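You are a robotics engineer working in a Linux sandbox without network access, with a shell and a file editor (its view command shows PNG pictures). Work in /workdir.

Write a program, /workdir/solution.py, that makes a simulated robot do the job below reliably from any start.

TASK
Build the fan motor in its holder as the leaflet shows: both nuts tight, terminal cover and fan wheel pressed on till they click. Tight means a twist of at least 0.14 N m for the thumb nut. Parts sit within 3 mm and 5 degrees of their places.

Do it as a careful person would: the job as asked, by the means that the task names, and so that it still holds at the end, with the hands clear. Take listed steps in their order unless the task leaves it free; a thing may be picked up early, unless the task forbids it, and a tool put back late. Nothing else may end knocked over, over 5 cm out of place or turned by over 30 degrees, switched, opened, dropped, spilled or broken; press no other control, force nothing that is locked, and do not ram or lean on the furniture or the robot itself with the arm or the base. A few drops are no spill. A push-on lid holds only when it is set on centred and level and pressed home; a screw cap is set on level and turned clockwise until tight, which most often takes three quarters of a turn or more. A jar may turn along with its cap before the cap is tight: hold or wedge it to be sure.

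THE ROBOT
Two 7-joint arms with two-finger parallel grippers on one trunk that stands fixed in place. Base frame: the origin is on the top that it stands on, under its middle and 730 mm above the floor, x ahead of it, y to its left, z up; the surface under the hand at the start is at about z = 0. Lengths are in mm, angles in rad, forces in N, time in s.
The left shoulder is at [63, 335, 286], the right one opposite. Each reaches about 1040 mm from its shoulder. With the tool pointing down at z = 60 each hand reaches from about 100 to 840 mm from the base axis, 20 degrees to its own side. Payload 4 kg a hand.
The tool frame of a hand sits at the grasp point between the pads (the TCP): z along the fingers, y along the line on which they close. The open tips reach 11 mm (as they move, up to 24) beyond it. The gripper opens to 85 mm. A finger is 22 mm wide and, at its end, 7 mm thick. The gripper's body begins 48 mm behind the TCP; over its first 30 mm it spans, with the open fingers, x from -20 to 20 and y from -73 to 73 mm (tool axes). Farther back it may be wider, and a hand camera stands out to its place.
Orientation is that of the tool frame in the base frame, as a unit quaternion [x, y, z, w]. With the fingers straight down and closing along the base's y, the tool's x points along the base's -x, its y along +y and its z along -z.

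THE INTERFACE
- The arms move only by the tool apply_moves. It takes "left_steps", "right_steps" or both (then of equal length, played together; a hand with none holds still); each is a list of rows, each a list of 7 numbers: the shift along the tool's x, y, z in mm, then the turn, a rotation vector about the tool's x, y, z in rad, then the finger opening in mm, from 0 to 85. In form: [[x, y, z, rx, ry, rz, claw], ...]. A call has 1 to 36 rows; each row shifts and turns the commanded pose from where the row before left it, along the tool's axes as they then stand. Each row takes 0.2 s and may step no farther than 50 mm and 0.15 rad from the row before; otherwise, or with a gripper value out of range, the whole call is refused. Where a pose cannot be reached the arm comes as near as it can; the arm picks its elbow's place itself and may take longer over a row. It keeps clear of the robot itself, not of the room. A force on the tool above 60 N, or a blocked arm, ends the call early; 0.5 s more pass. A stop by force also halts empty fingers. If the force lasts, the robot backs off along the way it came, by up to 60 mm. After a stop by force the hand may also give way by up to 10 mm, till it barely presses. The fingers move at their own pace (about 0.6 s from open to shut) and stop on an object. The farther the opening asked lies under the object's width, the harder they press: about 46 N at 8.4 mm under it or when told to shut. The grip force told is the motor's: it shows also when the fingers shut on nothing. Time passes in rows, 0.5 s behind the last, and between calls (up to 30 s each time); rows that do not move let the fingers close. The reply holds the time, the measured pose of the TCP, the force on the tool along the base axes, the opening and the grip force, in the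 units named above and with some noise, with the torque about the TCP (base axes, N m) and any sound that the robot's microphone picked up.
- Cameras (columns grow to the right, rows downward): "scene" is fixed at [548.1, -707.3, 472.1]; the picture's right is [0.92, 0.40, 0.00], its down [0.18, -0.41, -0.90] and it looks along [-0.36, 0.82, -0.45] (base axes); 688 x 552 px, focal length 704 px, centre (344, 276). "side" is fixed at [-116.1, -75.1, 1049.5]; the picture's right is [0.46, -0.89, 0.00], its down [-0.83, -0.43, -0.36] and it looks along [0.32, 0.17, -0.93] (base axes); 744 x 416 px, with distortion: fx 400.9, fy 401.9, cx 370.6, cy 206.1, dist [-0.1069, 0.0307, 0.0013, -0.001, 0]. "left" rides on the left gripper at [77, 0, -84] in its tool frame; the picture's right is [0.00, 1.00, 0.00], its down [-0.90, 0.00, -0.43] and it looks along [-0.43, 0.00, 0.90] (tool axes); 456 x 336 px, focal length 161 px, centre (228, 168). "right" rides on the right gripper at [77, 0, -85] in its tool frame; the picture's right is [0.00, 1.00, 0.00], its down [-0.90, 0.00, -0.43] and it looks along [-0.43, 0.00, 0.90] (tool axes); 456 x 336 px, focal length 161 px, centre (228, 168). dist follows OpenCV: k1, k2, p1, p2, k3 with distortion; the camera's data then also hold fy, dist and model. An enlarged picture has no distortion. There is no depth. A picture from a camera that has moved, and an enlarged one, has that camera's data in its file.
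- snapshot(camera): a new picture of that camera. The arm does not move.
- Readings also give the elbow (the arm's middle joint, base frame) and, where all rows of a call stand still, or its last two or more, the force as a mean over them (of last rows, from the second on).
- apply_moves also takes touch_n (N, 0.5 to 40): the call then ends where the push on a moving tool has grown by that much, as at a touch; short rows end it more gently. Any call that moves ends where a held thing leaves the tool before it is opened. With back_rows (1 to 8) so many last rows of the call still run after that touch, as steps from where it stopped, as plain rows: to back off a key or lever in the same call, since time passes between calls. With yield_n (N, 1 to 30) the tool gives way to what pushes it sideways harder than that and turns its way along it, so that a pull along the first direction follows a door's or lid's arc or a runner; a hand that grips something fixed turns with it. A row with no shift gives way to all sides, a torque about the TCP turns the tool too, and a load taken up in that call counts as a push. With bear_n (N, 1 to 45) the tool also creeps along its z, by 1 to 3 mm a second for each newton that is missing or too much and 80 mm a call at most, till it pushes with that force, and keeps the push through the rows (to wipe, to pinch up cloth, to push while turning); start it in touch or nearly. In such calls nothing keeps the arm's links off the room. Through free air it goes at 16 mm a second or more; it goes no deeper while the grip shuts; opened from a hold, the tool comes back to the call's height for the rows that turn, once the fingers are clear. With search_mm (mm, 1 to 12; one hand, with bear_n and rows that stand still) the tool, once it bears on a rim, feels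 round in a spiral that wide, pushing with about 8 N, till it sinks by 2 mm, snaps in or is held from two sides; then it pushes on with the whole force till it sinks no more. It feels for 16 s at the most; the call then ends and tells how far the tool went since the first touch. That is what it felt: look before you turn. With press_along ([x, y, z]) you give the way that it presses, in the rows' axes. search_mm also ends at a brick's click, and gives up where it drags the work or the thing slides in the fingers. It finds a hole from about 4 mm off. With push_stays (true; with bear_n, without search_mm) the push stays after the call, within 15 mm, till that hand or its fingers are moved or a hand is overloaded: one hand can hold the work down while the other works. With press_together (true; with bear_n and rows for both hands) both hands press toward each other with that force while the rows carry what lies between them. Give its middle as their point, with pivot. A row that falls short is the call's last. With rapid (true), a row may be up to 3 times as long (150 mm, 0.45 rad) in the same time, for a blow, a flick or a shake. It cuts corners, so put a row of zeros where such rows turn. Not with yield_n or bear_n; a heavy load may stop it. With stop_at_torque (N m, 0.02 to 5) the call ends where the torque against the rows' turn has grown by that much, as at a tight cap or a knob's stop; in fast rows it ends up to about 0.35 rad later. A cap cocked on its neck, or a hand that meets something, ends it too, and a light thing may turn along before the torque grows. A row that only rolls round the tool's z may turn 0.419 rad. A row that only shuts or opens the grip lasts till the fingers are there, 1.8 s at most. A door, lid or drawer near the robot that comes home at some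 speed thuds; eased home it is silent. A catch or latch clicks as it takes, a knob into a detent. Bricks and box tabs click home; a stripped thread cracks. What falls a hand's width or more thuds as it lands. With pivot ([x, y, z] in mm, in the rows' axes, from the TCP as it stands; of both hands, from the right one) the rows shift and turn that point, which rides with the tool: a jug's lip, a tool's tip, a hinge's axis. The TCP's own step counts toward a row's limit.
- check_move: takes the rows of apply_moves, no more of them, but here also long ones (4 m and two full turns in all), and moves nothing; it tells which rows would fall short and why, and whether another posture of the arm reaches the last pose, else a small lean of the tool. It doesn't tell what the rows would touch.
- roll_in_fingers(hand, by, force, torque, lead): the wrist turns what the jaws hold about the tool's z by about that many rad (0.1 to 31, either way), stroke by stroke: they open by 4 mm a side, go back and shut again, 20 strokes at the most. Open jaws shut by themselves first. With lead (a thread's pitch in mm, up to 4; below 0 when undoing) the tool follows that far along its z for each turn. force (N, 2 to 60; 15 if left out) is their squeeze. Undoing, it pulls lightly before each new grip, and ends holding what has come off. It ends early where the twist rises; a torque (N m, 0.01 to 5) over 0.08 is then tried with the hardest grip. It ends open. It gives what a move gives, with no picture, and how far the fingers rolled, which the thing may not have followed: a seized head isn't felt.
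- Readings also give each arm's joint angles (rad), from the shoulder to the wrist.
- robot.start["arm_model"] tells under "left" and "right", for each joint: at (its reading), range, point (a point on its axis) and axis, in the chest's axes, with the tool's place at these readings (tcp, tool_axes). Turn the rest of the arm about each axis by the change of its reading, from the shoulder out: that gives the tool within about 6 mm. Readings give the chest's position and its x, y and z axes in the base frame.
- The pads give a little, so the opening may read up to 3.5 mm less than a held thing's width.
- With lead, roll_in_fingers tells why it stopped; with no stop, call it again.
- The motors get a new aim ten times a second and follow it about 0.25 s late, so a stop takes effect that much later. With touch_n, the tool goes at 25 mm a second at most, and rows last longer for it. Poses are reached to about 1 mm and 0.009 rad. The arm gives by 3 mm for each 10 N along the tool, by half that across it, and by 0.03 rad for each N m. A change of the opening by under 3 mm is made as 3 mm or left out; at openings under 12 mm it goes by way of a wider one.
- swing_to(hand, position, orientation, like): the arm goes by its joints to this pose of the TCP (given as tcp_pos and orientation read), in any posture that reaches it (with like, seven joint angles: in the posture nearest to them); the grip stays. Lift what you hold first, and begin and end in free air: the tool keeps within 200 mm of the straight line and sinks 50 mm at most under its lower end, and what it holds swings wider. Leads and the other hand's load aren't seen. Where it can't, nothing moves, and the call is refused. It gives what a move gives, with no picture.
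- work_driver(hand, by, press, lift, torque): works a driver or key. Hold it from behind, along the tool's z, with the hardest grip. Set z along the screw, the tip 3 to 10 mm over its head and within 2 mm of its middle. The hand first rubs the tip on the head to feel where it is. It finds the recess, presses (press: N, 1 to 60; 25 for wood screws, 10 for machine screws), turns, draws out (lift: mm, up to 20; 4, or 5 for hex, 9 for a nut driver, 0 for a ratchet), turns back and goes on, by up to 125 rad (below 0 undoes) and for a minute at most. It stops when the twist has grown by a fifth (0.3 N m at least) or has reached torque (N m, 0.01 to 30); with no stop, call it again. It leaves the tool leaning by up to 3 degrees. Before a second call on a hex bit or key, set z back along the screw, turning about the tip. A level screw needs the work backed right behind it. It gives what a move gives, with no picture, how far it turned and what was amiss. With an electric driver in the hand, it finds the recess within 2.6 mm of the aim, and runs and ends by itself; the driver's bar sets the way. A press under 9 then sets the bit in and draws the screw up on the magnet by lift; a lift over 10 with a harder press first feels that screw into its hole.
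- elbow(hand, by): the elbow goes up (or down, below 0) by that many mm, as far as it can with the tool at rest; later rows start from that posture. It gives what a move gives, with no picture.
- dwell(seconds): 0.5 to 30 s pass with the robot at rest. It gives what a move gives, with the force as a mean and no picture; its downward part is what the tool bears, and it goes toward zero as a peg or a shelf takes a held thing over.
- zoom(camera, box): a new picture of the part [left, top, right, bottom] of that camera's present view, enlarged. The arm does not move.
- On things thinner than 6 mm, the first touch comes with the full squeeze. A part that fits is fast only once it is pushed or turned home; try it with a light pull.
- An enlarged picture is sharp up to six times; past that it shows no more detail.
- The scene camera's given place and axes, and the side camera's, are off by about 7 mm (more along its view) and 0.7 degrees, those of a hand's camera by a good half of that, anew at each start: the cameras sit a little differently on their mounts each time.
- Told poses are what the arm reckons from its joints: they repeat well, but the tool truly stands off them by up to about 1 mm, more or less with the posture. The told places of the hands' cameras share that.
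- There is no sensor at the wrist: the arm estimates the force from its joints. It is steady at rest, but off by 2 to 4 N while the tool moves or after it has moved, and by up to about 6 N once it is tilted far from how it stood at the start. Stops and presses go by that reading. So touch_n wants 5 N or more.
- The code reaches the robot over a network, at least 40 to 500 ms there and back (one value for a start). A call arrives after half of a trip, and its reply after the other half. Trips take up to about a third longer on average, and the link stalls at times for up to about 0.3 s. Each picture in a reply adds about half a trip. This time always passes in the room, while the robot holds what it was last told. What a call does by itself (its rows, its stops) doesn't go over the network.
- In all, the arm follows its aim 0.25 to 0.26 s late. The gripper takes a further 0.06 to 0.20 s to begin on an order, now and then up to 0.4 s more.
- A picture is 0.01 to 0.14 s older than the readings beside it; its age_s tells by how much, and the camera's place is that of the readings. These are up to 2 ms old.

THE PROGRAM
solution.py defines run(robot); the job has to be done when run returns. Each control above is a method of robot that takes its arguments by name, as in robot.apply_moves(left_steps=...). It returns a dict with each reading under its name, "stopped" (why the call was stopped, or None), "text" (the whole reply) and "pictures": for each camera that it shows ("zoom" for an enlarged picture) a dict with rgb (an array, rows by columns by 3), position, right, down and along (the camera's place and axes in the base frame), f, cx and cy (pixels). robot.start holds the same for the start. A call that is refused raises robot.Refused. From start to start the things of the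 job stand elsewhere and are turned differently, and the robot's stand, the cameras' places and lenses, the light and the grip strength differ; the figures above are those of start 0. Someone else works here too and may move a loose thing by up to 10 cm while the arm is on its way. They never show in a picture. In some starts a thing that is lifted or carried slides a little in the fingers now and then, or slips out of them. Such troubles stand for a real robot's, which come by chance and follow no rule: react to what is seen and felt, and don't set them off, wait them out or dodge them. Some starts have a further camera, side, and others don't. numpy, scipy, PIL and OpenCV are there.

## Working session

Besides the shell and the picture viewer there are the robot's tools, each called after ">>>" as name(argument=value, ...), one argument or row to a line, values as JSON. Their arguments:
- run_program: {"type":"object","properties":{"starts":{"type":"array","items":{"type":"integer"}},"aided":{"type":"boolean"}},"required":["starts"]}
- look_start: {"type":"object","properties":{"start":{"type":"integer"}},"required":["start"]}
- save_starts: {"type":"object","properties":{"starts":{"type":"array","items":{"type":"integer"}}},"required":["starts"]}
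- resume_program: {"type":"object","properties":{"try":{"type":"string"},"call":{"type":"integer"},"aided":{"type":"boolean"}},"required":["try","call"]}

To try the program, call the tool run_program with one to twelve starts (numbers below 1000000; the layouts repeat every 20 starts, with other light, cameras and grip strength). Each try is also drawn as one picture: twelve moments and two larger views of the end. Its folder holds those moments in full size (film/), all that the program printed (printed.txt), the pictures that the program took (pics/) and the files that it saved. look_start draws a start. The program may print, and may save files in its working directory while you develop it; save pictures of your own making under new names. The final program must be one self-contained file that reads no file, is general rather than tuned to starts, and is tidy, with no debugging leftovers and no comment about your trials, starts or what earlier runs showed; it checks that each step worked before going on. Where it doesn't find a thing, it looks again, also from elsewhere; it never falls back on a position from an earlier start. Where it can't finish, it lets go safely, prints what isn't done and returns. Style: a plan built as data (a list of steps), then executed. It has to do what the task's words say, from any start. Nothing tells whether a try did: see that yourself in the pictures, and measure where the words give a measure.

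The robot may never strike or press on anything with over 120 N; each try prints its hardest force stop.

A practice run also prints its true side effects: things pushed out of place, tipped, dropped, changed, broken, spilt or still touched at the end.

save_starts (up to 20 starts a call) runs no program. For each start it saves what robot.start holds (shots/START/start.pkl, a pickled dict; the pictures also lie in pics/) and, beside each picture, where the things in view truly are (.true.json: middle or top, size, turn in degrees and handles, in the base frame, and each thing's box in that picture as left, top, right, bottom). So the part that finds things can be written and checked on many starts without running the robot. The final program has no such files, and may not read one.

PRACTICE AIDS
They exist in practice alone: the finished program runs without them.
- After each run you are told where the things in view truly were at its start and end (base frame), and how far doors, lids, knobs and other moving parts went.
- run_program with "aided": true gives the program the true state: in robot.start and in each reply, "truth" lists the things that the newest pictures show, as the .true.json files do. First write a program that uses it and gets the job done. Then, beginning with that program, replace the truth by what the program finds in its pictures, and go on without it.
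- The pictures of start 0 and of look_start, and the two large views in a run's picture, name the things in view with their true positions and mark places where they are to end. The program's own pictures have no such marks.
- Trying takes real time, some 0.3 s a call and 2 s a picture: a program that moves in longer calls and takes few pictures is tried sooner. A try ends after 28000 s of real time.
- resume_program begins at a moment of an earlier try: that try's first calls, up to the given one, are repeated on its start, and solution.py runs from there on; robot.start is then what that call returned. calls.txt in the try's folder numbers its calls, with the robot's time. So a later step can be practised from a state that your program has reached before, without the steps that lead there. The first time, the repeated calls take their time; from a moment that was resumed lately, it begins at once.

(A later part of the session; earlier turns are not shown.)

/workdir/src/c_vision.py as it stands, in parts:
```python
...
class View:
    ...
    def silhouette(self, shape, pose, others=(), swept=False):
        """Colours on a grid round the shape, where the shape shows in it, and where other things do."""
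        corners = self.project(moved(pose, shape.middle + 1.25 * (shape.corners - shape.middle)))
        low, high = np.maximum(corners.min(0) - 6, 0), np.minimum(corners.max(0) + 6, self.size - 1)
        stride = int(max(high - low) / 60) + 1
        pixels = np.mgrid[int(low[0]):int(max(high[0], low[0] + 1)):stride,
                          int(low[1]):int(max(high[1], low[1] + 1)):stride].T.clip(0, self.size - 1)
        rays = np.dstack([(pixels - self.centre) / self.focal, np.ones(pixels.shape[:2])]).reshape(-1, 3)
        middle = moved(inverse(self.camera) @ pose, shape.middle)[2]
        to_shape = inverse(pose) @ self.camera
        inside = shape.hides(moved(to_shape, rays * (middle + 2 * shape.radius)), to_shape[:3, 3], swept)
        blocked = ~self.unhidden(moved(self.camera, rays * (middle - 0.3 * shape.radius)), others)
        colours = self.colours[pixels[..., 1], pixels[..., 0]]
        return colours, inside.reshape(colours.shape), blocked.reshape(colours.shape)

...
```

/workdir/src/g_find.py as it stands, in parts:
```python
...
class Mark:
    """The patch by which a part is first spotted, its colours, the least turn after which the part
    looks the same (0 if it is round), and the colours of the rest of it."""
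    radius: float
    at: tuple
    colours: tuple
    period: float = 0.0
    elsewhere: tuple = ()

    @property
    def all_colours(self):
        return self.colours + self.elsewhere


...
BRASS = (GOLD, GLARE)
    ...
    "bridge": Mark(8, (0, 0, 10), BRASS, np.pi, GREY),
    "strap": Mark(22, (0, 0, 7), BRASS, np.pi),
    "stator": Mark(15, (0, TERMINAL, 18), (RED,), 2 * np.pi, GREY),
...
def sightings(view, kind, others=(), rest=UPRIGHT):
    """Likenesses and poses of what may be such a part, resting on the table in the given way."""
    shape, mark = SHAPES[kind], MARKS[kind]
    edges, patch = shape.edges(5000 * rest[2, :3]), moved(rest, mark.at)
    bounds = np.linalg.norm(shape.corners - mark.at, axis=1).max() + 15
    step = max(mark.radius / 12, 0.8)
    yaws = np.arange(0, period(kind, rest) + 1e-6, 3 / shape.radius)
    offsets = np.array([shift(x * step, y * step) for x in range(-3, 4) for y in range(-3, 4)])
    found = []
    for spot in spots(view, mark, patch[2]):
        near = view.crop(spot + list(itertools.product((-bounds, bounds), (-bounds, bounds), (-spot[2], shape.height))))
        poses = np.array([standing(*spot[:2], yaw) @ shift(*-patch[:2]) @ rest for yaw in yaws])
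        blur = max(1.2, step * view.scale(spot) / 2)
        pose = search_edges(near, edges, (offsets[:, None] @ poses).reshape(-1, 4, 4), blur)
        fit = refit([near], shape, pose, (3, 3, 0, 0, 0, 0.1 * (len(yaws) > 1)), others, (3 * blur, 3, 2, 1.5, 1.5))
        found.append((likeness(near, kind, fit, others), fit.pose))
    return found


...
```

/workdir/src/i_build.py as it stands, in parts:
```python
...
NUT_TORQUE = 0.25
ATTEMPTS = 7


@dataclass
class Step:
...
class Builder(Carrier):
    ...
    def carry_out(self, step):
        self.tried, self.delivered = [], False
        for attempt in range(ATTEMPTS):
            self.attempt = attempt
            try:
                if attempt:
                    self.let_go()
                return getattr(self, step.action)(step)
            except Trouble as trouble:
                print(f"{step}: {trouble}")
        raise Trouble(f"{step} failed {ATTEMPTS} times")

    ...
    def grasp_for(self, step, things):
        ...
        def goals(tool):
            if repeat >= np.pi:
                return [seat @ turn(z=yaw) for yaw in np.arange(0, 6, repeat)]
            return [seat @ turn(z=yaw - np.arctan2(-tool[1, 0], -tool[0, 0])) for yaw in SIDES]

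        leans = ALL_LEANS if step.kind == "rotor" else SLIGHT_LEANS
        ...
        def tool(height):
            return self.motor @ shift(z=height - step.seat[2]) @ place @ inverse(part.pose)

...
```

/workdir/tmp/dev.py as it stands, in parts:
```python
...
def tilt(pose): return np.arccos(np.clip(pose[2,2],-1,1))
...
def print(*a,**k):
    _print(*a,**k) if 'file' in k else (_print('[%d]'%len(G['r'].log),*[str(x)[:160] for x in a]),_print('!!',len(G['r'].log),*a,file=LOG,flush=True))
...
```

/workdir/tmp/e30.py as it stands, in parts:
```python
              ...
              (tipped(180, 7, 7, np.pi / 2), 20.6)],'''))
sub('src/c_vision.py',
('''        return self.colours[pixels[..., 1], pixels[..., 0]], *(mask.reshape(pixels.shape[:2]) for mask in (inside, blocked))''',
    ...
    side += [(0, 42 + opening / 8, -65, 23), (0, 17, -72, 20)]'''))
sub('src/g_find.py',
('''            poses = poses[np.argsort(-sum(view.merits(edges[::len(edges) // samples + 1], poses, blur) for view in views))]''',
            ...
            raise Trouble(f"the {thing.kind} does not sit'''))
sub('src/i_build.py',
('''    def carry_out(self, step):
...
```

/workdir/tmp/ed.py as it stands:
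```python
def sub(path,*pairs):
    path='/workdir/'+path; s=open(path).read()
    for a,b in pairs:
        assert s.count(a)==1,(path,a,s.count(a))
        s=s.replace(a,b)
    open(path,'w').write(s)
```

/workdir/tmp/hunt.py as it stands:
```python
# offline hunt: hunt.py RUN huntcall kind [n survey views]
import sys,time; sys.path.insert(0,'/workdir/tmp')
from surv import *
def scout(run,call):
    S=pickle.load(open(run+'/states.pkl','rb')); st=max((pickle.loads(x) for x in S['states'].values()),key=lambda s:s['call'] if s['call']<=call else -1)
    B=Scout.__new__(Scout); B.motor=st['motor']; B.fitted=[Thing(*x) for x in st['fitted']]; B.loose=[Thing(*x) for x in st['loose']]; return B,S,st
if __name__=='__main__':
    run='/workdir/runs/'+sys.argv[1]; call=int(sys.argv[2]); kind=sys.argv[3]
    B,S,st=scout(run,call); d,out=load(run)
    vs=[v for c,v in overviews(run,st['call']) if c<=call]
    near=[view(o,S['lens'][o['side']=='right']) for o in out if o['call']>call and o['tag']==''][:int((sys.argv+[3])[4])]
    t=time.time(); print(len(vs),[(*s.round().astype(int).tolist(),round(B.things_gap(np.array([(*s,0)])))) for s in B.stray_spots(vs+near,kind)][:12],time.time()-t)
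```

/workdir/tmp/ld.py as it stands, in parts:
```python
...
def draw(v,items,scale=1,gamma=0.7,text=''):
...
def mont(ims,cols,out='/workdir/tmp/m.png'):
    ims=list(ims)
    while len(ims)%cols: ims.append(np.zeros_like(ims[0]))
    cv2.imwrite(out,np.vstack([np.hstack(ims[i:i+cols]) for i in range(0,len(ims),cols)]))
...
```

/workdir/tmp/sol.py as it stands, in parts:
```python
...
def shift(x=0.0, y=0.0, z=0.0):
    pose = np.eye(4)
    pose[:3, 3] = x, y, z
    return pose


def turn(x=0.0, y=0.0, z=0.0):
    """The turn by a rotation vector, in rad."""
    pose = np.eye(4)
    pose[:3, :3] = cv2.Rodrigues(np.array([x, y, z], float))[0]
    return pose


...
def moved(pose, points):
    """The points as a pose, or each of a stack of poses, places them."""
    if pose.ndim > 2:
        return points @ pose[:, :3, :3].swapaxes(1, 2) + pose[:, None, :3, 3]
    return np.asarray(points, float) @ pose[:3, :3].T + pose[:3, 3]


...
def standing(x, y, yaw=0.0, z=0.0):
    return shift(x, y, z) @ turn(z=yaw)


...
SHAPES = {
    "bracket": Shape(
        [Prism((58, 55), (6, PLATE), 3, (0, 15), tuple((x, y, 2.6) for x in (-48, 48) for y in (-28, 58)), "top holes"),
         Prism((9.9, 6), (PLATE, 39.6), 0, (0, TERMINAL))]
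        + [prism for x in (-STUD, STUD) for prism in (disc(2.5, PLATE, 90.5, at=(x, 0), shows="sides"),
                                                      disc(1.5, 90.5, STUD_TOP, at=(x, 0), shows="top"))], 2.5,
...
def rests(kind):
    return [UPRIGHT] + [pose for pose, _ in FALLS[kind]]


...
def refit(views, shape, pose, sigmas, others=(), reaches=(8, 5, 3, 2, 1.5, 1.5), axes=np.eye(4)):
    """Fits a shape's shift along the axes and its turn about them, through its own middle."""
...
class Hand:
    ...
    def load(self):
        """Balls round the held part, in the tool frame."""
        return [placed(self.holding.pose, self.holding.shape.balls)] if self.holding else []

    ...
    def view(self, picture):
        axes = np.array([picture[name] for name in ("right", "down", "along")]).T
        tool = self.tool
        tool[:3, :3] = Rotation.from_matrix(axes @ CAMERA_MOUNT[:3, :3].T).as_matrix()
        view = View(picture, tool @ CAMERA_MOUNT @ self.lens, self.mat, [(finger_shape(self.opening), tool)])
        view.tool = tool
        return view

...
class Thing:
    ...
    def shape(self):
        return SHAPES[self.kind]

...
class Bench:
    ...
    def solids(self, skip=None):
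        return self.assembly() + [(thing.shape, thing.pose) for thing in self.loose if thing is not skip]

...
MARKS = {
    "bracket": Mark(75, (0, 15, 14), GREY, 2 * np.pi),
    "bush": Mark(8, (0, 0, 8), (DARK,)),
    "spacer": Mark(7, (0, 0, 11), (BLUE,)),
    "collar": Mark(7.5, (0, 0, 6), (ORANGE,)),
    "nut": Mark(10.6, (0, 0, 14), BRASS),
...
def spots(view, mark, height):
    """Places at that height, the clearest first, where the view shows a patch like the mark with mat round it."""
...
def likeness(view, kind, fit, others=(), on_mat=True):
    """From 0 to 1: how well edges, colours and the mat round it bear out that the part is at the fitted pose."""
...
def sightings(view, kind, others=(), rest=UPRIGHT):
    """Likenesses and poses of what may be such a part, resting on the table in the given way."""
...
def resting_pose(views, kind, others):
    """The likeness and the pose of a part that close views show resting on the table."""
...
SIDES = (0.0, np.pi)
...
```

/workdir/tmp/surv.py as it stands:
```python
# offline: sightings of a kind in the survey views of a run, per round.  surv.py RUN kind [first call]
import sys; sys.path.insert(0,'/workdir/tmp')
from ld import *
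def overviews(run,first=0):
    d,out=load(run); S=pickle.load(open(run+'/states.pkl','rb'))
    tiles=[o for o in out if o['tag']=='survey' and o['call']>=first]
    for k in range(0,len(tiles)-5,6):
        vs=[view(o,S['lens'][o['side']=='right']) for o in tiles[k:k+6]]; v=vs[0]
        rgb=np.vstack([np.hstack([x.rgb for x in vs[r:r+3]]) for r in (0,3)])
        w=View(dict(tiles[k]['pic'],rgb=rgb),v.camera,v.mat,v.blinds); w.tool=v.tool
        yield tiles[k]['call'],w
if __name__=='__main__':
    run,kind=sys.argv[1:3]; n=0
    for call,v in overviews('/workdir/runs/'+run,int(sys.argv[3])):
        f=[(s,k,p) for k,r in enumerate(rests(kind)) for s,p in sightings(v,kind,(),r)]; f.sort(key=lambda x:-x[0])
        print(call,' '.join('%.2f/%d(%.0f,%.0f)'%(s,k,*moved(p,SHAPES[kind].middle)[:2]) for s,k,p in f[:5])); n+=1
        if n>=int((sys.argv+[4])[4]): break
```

View /workdir/tmp/m.png

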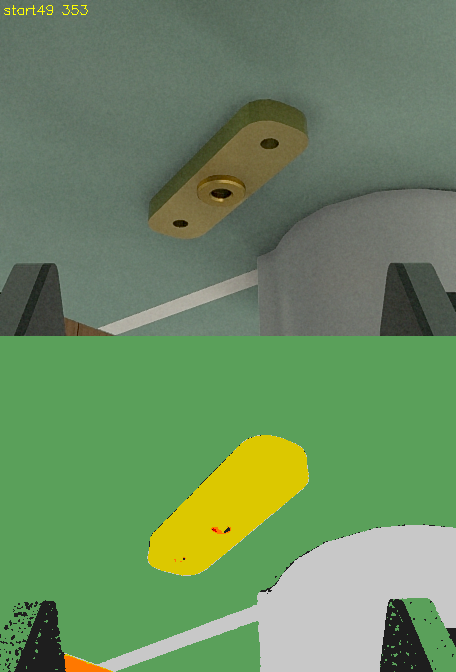

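```bash
cd /workdir && cat > tmp/t24.py <<'E'
# details of one inspection: t24.py RUN n
import sys,time; sys.path.insert(0,'/workdir/tmp')
from hunt import *
import sol
run='/workdir/runs/'+sys.argv[1]; d,out=load(run); S=pickle.load(open(run+'/states.pkl','rb')); I=S['insp'][int(sys.argv[2])]
B,_,st=scout(run,I['a']); na=1+len(B.fitted); B.motor=I['others'][0][1]; B.loose=[Thing(k,p) for k,p in I['others'][na:]]
views=[view(o,S['lens'][o['side']=='right']) for o in out if I['a']<o['call']<=I['b']]
kind=I['kind']; others=B.solids(); shape=SHAPES[kind]; ims=[]
for rest in rests(kind):
    found=[e for v in views for e in sightings(v,kind,others,rest)]
    for s0,pose in sorted(found,key=lambda e:-e[0])[:3]:
        fit=refit(views,shape,pose,(1,1,.7,.03,.03,.1),others); sc=np.mean([likeness(v,kind,fit,others) for v in views])
        print(round(np.degrees(tilt(rest))),round(s0,2),moved(fit.pose,shape.middle).round(1),'sup %.2f n %d score %.2f'%(fit.support,fit.count,sc))
        ims.append(draw(views[0],[(shape,fit.pose,others)],1,1,''))
mont(ims[:6],3)
E
python tmp/t24.py 027_start49 1
```

```text
0 0.97 [  46.7 -242.4    5.6] sup 0.99 n 299 score 0.98
90 0.34 [  52.9 -232.4   11.6] sup 0.37 n 299 score 0.33
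180 0.54 [  52.9 -238.1    5.9] sup 0.69 n 241 score 0.61
```

```bash
cd /workdir && cat tmp/ld.py | head -50; cat > tmp/t25.py <<'E'
import sys,time; sys.path.insert(0,'/workdir/tmp')
from hunt import *
import sol
run='/workdir/runs/'+sys.argv[1]; d,out=load(run); S=pickle.load(open(run+'/states.pkl','rb')); I=S['insp'][int(sys.argv[2])]
B,_,st=scout(run,I['a']); na=1+len(B.fitted); B.motor=I['others'][0][1]; B.loose=[Thing(k,p) for k,p in I['others'][na:]]
kind=I['kind']; others=B.solids(); shape=SHAPES[kind]; rng=np.random.default_rng(0)
for k in range(8):
    off=shift(*rng.uniform(-3,3,2)*(k>0))
    views=[view(o,S['lens'][o['side']=='right']) for o in out if I['a']<o['call']<=I['b']]
    for v in views: v.camera=off@v.camera
    sp=spots(views[0],MARKS[kind],7)
    s,p=resting_pose(views,kind,others)
    print([np.round(x-off[:3,3]) for x in sp],'%.2f'%s,(moved(p,shape.middle)-off[:3,3]).round(1),round(np.degrees(tilt(p))))
E
python tmp/t25.py 027_start49 1
```

```text
import pickle,glob,json,sys
sys.path.insert(0,'/workdir/tmp')
from sol import *
mat_tone=(lambda f,c={}: lambda p: c.setdefault(id(p['rgb']),(p,f(p)))[1] if id(p['rgb']) not in c else c[id(p['rgb'])][1])(mat_tone)
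def load(run):
    d=pickle.load(open(run+'/log.pkl','rb'))
    files=[f for f in sorted(glob.glob(run+'/pics/*.png'),key=lambda f:int(f.split('/')[-1].split('_')[0])) if not f.split('/')[-1].startswith('000_')]
    out=[];R=dict(d['start']);k=0
    for i,e in enumerate(d['log']):
        if 'reply' not in e: continue
        R.update({a:b for a,b in e['reply'].items() if a!='pictures'})
        for c,p in e['reply']['pictures'].items():
            p=dict(p);p['file']=files[k];k+=1
            side=e['kw'].get('camera')
            out.append(dict(mat=mat_tone(d['start']['pictures'][side]) if side in('left','right') else 0,pic=p,side=side,tag=e['tag'],R=dict(R),call=i+1,extra=e.get('extra')))
    return d,out
def told(p):
    T=shift(*p['position']);T[:3,:3]=Rotation.from_matrix(np.array([p[k] for k in('right','down','along')]).T).as_matrix();return T
def view(o,lens=np.eye(4),tcp=False):
    p=dict(o['pic']);p['rgb']=cv2.imread(p['file'])[:,:,::-1].copy()
    T=told(p)
    if o['side'] not in('left','right'): return View(p,T,0)
    tool=T@inverse(CAMERA_MOUNT)
    if tcp: tool[:3,3]=o['R'][o['side']+'_tcp_pos']
    v=View(p,tool@CAMERA_MOUNT@lens,o['mat'],[(finger_shape(o['R'][o['side']+'_gripper_width']),tool)]);v.tool=tool;return v
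def draw(v,items,scale=1,gamma=0.7,text=''):
    im=(255*(v.rgb[:,:,::-1]/255.)**gamma).astype(np.uint8)
    im=cv2.resize(im,None,fx=scale,fy=scale,interpolation=cv2.INTER_CUBIC)
    for it in items:
        shape,pose=it[:2]
        e=v.edges(shape,pose,it[2] if len(it)>2 else ())
        for u in (v.project(moved(pose,e[:,:3]))+0.5)*scale-0.5:
            cv2.circle(im,(int(u[0]*16),int(u[1]*16)),14 if scale>1 else 8,(255,0,255),-1,cv2.LINE_AA,4)
    if text: cv2.putText(im,text,(3,14),0,0.45,(0,255,255),1)
    return im
def truth(layout):
    T={}
    for f in sorted(glob.glob(f'/workdir/shots/{layout%20}/pics/*.true.json')):
        for t in json.load(open(f))['things']: T[(t['name'],tuple(t['centre']))]=t
    out=[]
    for t in T.values():
        k=t['name'].split()[-1].replace('wheel','fan')
        if k in SHAPES:
            P=standing(*t['centre'][:2],np.radians(t['yaw']))
            if k=='stator': P=P@shift(y=-19)
            if k=='bracket': P=P@shift(y=-15)
            out.append((k,P))
    return out
def mont(ims,cols,out='/workdir/tmp/m.png'):
    ims=list(ims)
[array([  54., -238.,    7.])] 0.98 [  46.6 -242.6    5.3] 0
[array([  62., -235.,    7.])] 0.93 [  48.8 -240.     5.3] 179
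[array([  63., -235.,    7.])] 0.94 [  48.8 -240.1    5.2] 179
[array([  64., -234.,    7.])] 0.94 [  48.7 -240.1    5.2] 179
[array([  48., -241.,    7.])] 0.98 [  46.6 -242.6    5.3] 0
[array([  63., -235.,    7.])] 0.94 [  48.8 -240.1    5.2] 179
[array([  63., -235.,    7.])] 0.94 [  48.7 -240.1    5.2] 179
[array([  58., -236.,    7.])] 0.94 [  48.7 -240.1    5.2] 179
```

```bash
cd /workdir && cat > tmp/e31.py <<'E'
import sys; sys.path.insert(0,'/workdir/tmp')
from ed import sub
sub('src/g_find.py',
('''    """The patch by which a part is first spotted, its colours, the least turn after which the part
    looks the same (0 if it is round), and the colours of the rest of it."""''',
'''    """The patch by which a part is first spotted, its colours, the least turn after which the part looks the
    same (0 if it is round), the colours of the rest of it, and the places along x where a long patch may peak."""'''),
('''    elsewhere: tuple = ()
''','''    elsewhere: tuple = ()
    peaks: tuple = (0,)
'''),
('''Mark(22, (0, 0, 7), BRASS, np.pi),''','''Mark(22, (0, 0, 7), BRASS, np.pi, peaks=(-12, 0, 12)),'''),
('''        poses = np.array([standing(*spot[:2], yaw) @ shift(*-patch[:2]) @ rest for yaw in yaws])
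''','''        poses = np.array([standing(*spot[:2], yaw) @ shift(*-patch[:2]) @ rest @ shift(x=-peak)
                          for yaw in yaws for peak in mark.peaks])
'''))
sub('src/i_build.py',
('''            if repeat >= np.pi:
                return [seat @ turn(z=yaw) for yaw in np.arange(0, 6, repeat)]
            return [seat @ turn(z=yaw - np.arctan2(-tool[1, 0], -tool[0, 0])) for yaw in SIDES]
''','''            """The poses on the seat. Where there is a choice, the fingers close across the line of the studs."""
            yaws = np.subtract(SIDES, np.arctan2(-tool[1, 0], -tool[0, 0]))
            if repeat:
                yaws = np.arange(0, 6, repeat) if repeat >= np.pi else np.round(yaws / repeat) * repeat
            return [seat @ turn(z=yaw) for yaw in yaws]
'''))
E
python tmp/e31.py && python build.py tmp/rec.py tmp/dev.py && python tmp/t25.py 027_start49 1 && cat tmp/t22.py | head -40 && timeout 500 python tmp/t22.py runs/027_start4[5-9] runs/027_start5[0-6] 2>&1 | cut -c1-200
```

```text
[array([  54., -238.,    7.])] 0.98 [  46.6 -242.6    5.3] 0
[array([  62., -235.,    7.])] 0.98 [  46.6 -242.6    5.3] 0
[array([  63., -235.,    7.])] 0.98 [  46.6 -242.6    5.3] 0
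[array([  64., -234.,    7.])] 0.98 [  46.6 -242.6    5.3] 0
[array([  48., -241.,    7.])] 0.98 [  46.6 -242.6    5.3] 0
[array([  63., -235.,    7.])] 0.98 [  46.6 -242.6    5.3] 0
[array([  63., -235.,    7.])] 0.98 [  46.6 -242.6    5.3] 0
[array([  58., -236.,    7.])] 0.98 [  46.6 -242.6    5.3] 0
# first survey of recorded runs, against the layout's truth
import sys,time,re; sys.path.insert(0,'/workdir/tmp')
from hunt import *
import multiprocessing as mp, types
cv2.setNumThreads(1)
def one(run):
    S=pickle.load(open(run+'/states.pkl','rb'))
    if 's1' not in S['states']: return ''
    st=pickle.loads(S['states']['s1']); B=Scout.__new__(Scout); B.motor=st['motor']; B.fitted=[]; B.loose=[]; B.mistaken=[]
    B.kinds=Counter(s.kind for s in PLAN if s.action=='slide_on'); B.views=[]
    for c,v in overviews(run):
        if c<=st['call']: B.views.append((types.SimpleNamespace(lens=inverse(v.tool@CAMERA_MOUNT)@v.camera),v,None))
    B.take_stock(slice(1)); T=truth(int(re.findall(r'\d+',run)[-1])); bad=[]
    for t in B.loose:
        e=min([distance(t.pose,p) for k,p in T if k==t.kind],default=99)
        if e>8: bad.append('%s(%.0f,%.0f) e%.0f'%(t.kind,*t.middle[:2],e))
    ro=sorted([(round(s,2),int(distance(p,[q for k,q in T if k=='rotor'][0])<10)) for _,v,_ in B.views for s,p in sightings(v,'rotor',B.assembly())],reverse=True) if any(k=='rotor' for k,_ in T) else []
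    return '%s %s %s rotor %s/%s'%(run[-2:],dict(B.missing) or '',' '.join(bad),max([s for s,t in ro if t],default=0),max([s for s,t in ro if not t],default=0))
if __name__=='__main__':
    with mp.Pool(2) as p: print(' | '.join(p.map(one,sys.argv[1:],1)))
45   rotor 0.9/0.38 | 46   rotor 0.92/0.44 | 47   rotor 0.89/0.39 | 48   rotor 0.88/0.42 | 49   rotor 0.9/0.38 | 50   rotor 0.88/0.42 | 51   rotor 0.86/0.39 | 52   rotor 0.9/0.42 | 53   rotor 0.94/0.4
```

```bash
cd /workdir && cat > tmp/e32.py <<'E'
import sys; sys.path.insert(0,'/workdir/tmp')
from ed import sub
sub('src/c_vision.py',
('''        stride = int(max(high - low) / 60) + 1
''','''        stride = int(max(0, *(high - low)) / 60) + 1
'''))
sub('src/i_build.py',
('''ATTEMPTS = 7
''','''ATTEMPTS = 7
# A picture that cannot be evaluated fails an attempt just as other trouble does.
FAULTS = (Trouble, ArithmeticError, ValueError, cv2.error)
'''),
('''            except Trouble as trouble:
                print(f"{step}: {trouble}")''','''            except FAULTS as trouble:
                print(f"{step}: {trouble}")'''),
('''    except Trouble as trouble:
        print(f"The hands''','''    except FAULTS as trouble:
        print(f"The hands'''))
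E
python tmp/e32.py && python build.py && timeout 560 python tmp/dry.py | cut -c1-190 && python build.py tmp/rec.py tmp/dev.py
```

```text
0 t=795 cpu=16 busR busR briL32* briR staL rotL spaL spaL23* spaL colL strL nutL nutL covL fanR 
1 t=867 cpu=17 busL busR briL staL23* staR rotR49 spaR spaL colL strL11 nutL nutR23* nutL covR23* covR fanL 
2 t=692 cpu=11 busR busR briL11 staL rotL spaL spaL colL strL nutL nutR covR fanR 
3 t=761 cpu=10 busL busL briR staR11 rotR spaR spaL colR strL nutR nutL covR fanR 
4 t=771 cpu=11 busL busL11 briR11E staL rotL spaL spaR colR strR nutL nutR covL fanR 
5 t=762 cpu=11 busL busL briR11E staL rotR spaR spaL11 colL11 strL nutR nutL11 covL fanR 
6 t=718 cpu=11 busL busL briL staL11 rotR49 spaL spaL colL strR nutR nutL covL fanR 
7 t=775 cpu=11 busR busR briL staR23* staR rotL spaL spaL colL strR nutR nutR covR fanL 
8 t=783 cpu=12 busL busL11 briL32* briL11 staR rotL spaL spaR colL strR nutL nutR covR fanR 
9 t=834 cpu=15 busL busR briR staL rotR spaL spaL colR strL32*E strL40*E strL nutR nutL covR fanR slide on strap: there is no free way for the left hand
10 t=709 cpu=11 busL busL briL staL rotR spaR spaL colR strL nutL nutR covR fanR 
11 t=753 cpu=14 busL busL briR staL rotL spaR spaL23* spaR colR strL nutL nutL covR fanR 
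12 t=790 cpu=11 busR busR briR staL23* staR rotL spaR spaL colL strL nutL nutR covL fanL 
13 t=708 cpu=10 busL busL briL staR rotR spaR spaR colR strR nutR nutL covL fanR 
14 t=760 cpu=11 busL busL briR staL rotR spaL spaL colL11 strR nutR nutL covR11 fanR 
15 t=719 cpu=10 busL busL briL staR rotR spaR spaR colL strR nutR nutR covR fanL 
16 t=844 cpu=17 busL busL briL staL rotR spaL spaL32* spaL colL strR nutL nutR covR40* covL fanR 
17 t=744 cpu=11 busL busR briR staL rotL spaL spaL colR strR nutL nutL covR fanR 
18 t=766 cpu=11 busL busL briL11 staR rotR spaL spaR colR11 strL nutL nutR covL fanL 
19 t=740 cpu=10 busL busR briL staL rotL spaL spaR colR strR nutL nutL covLE fanR 
```

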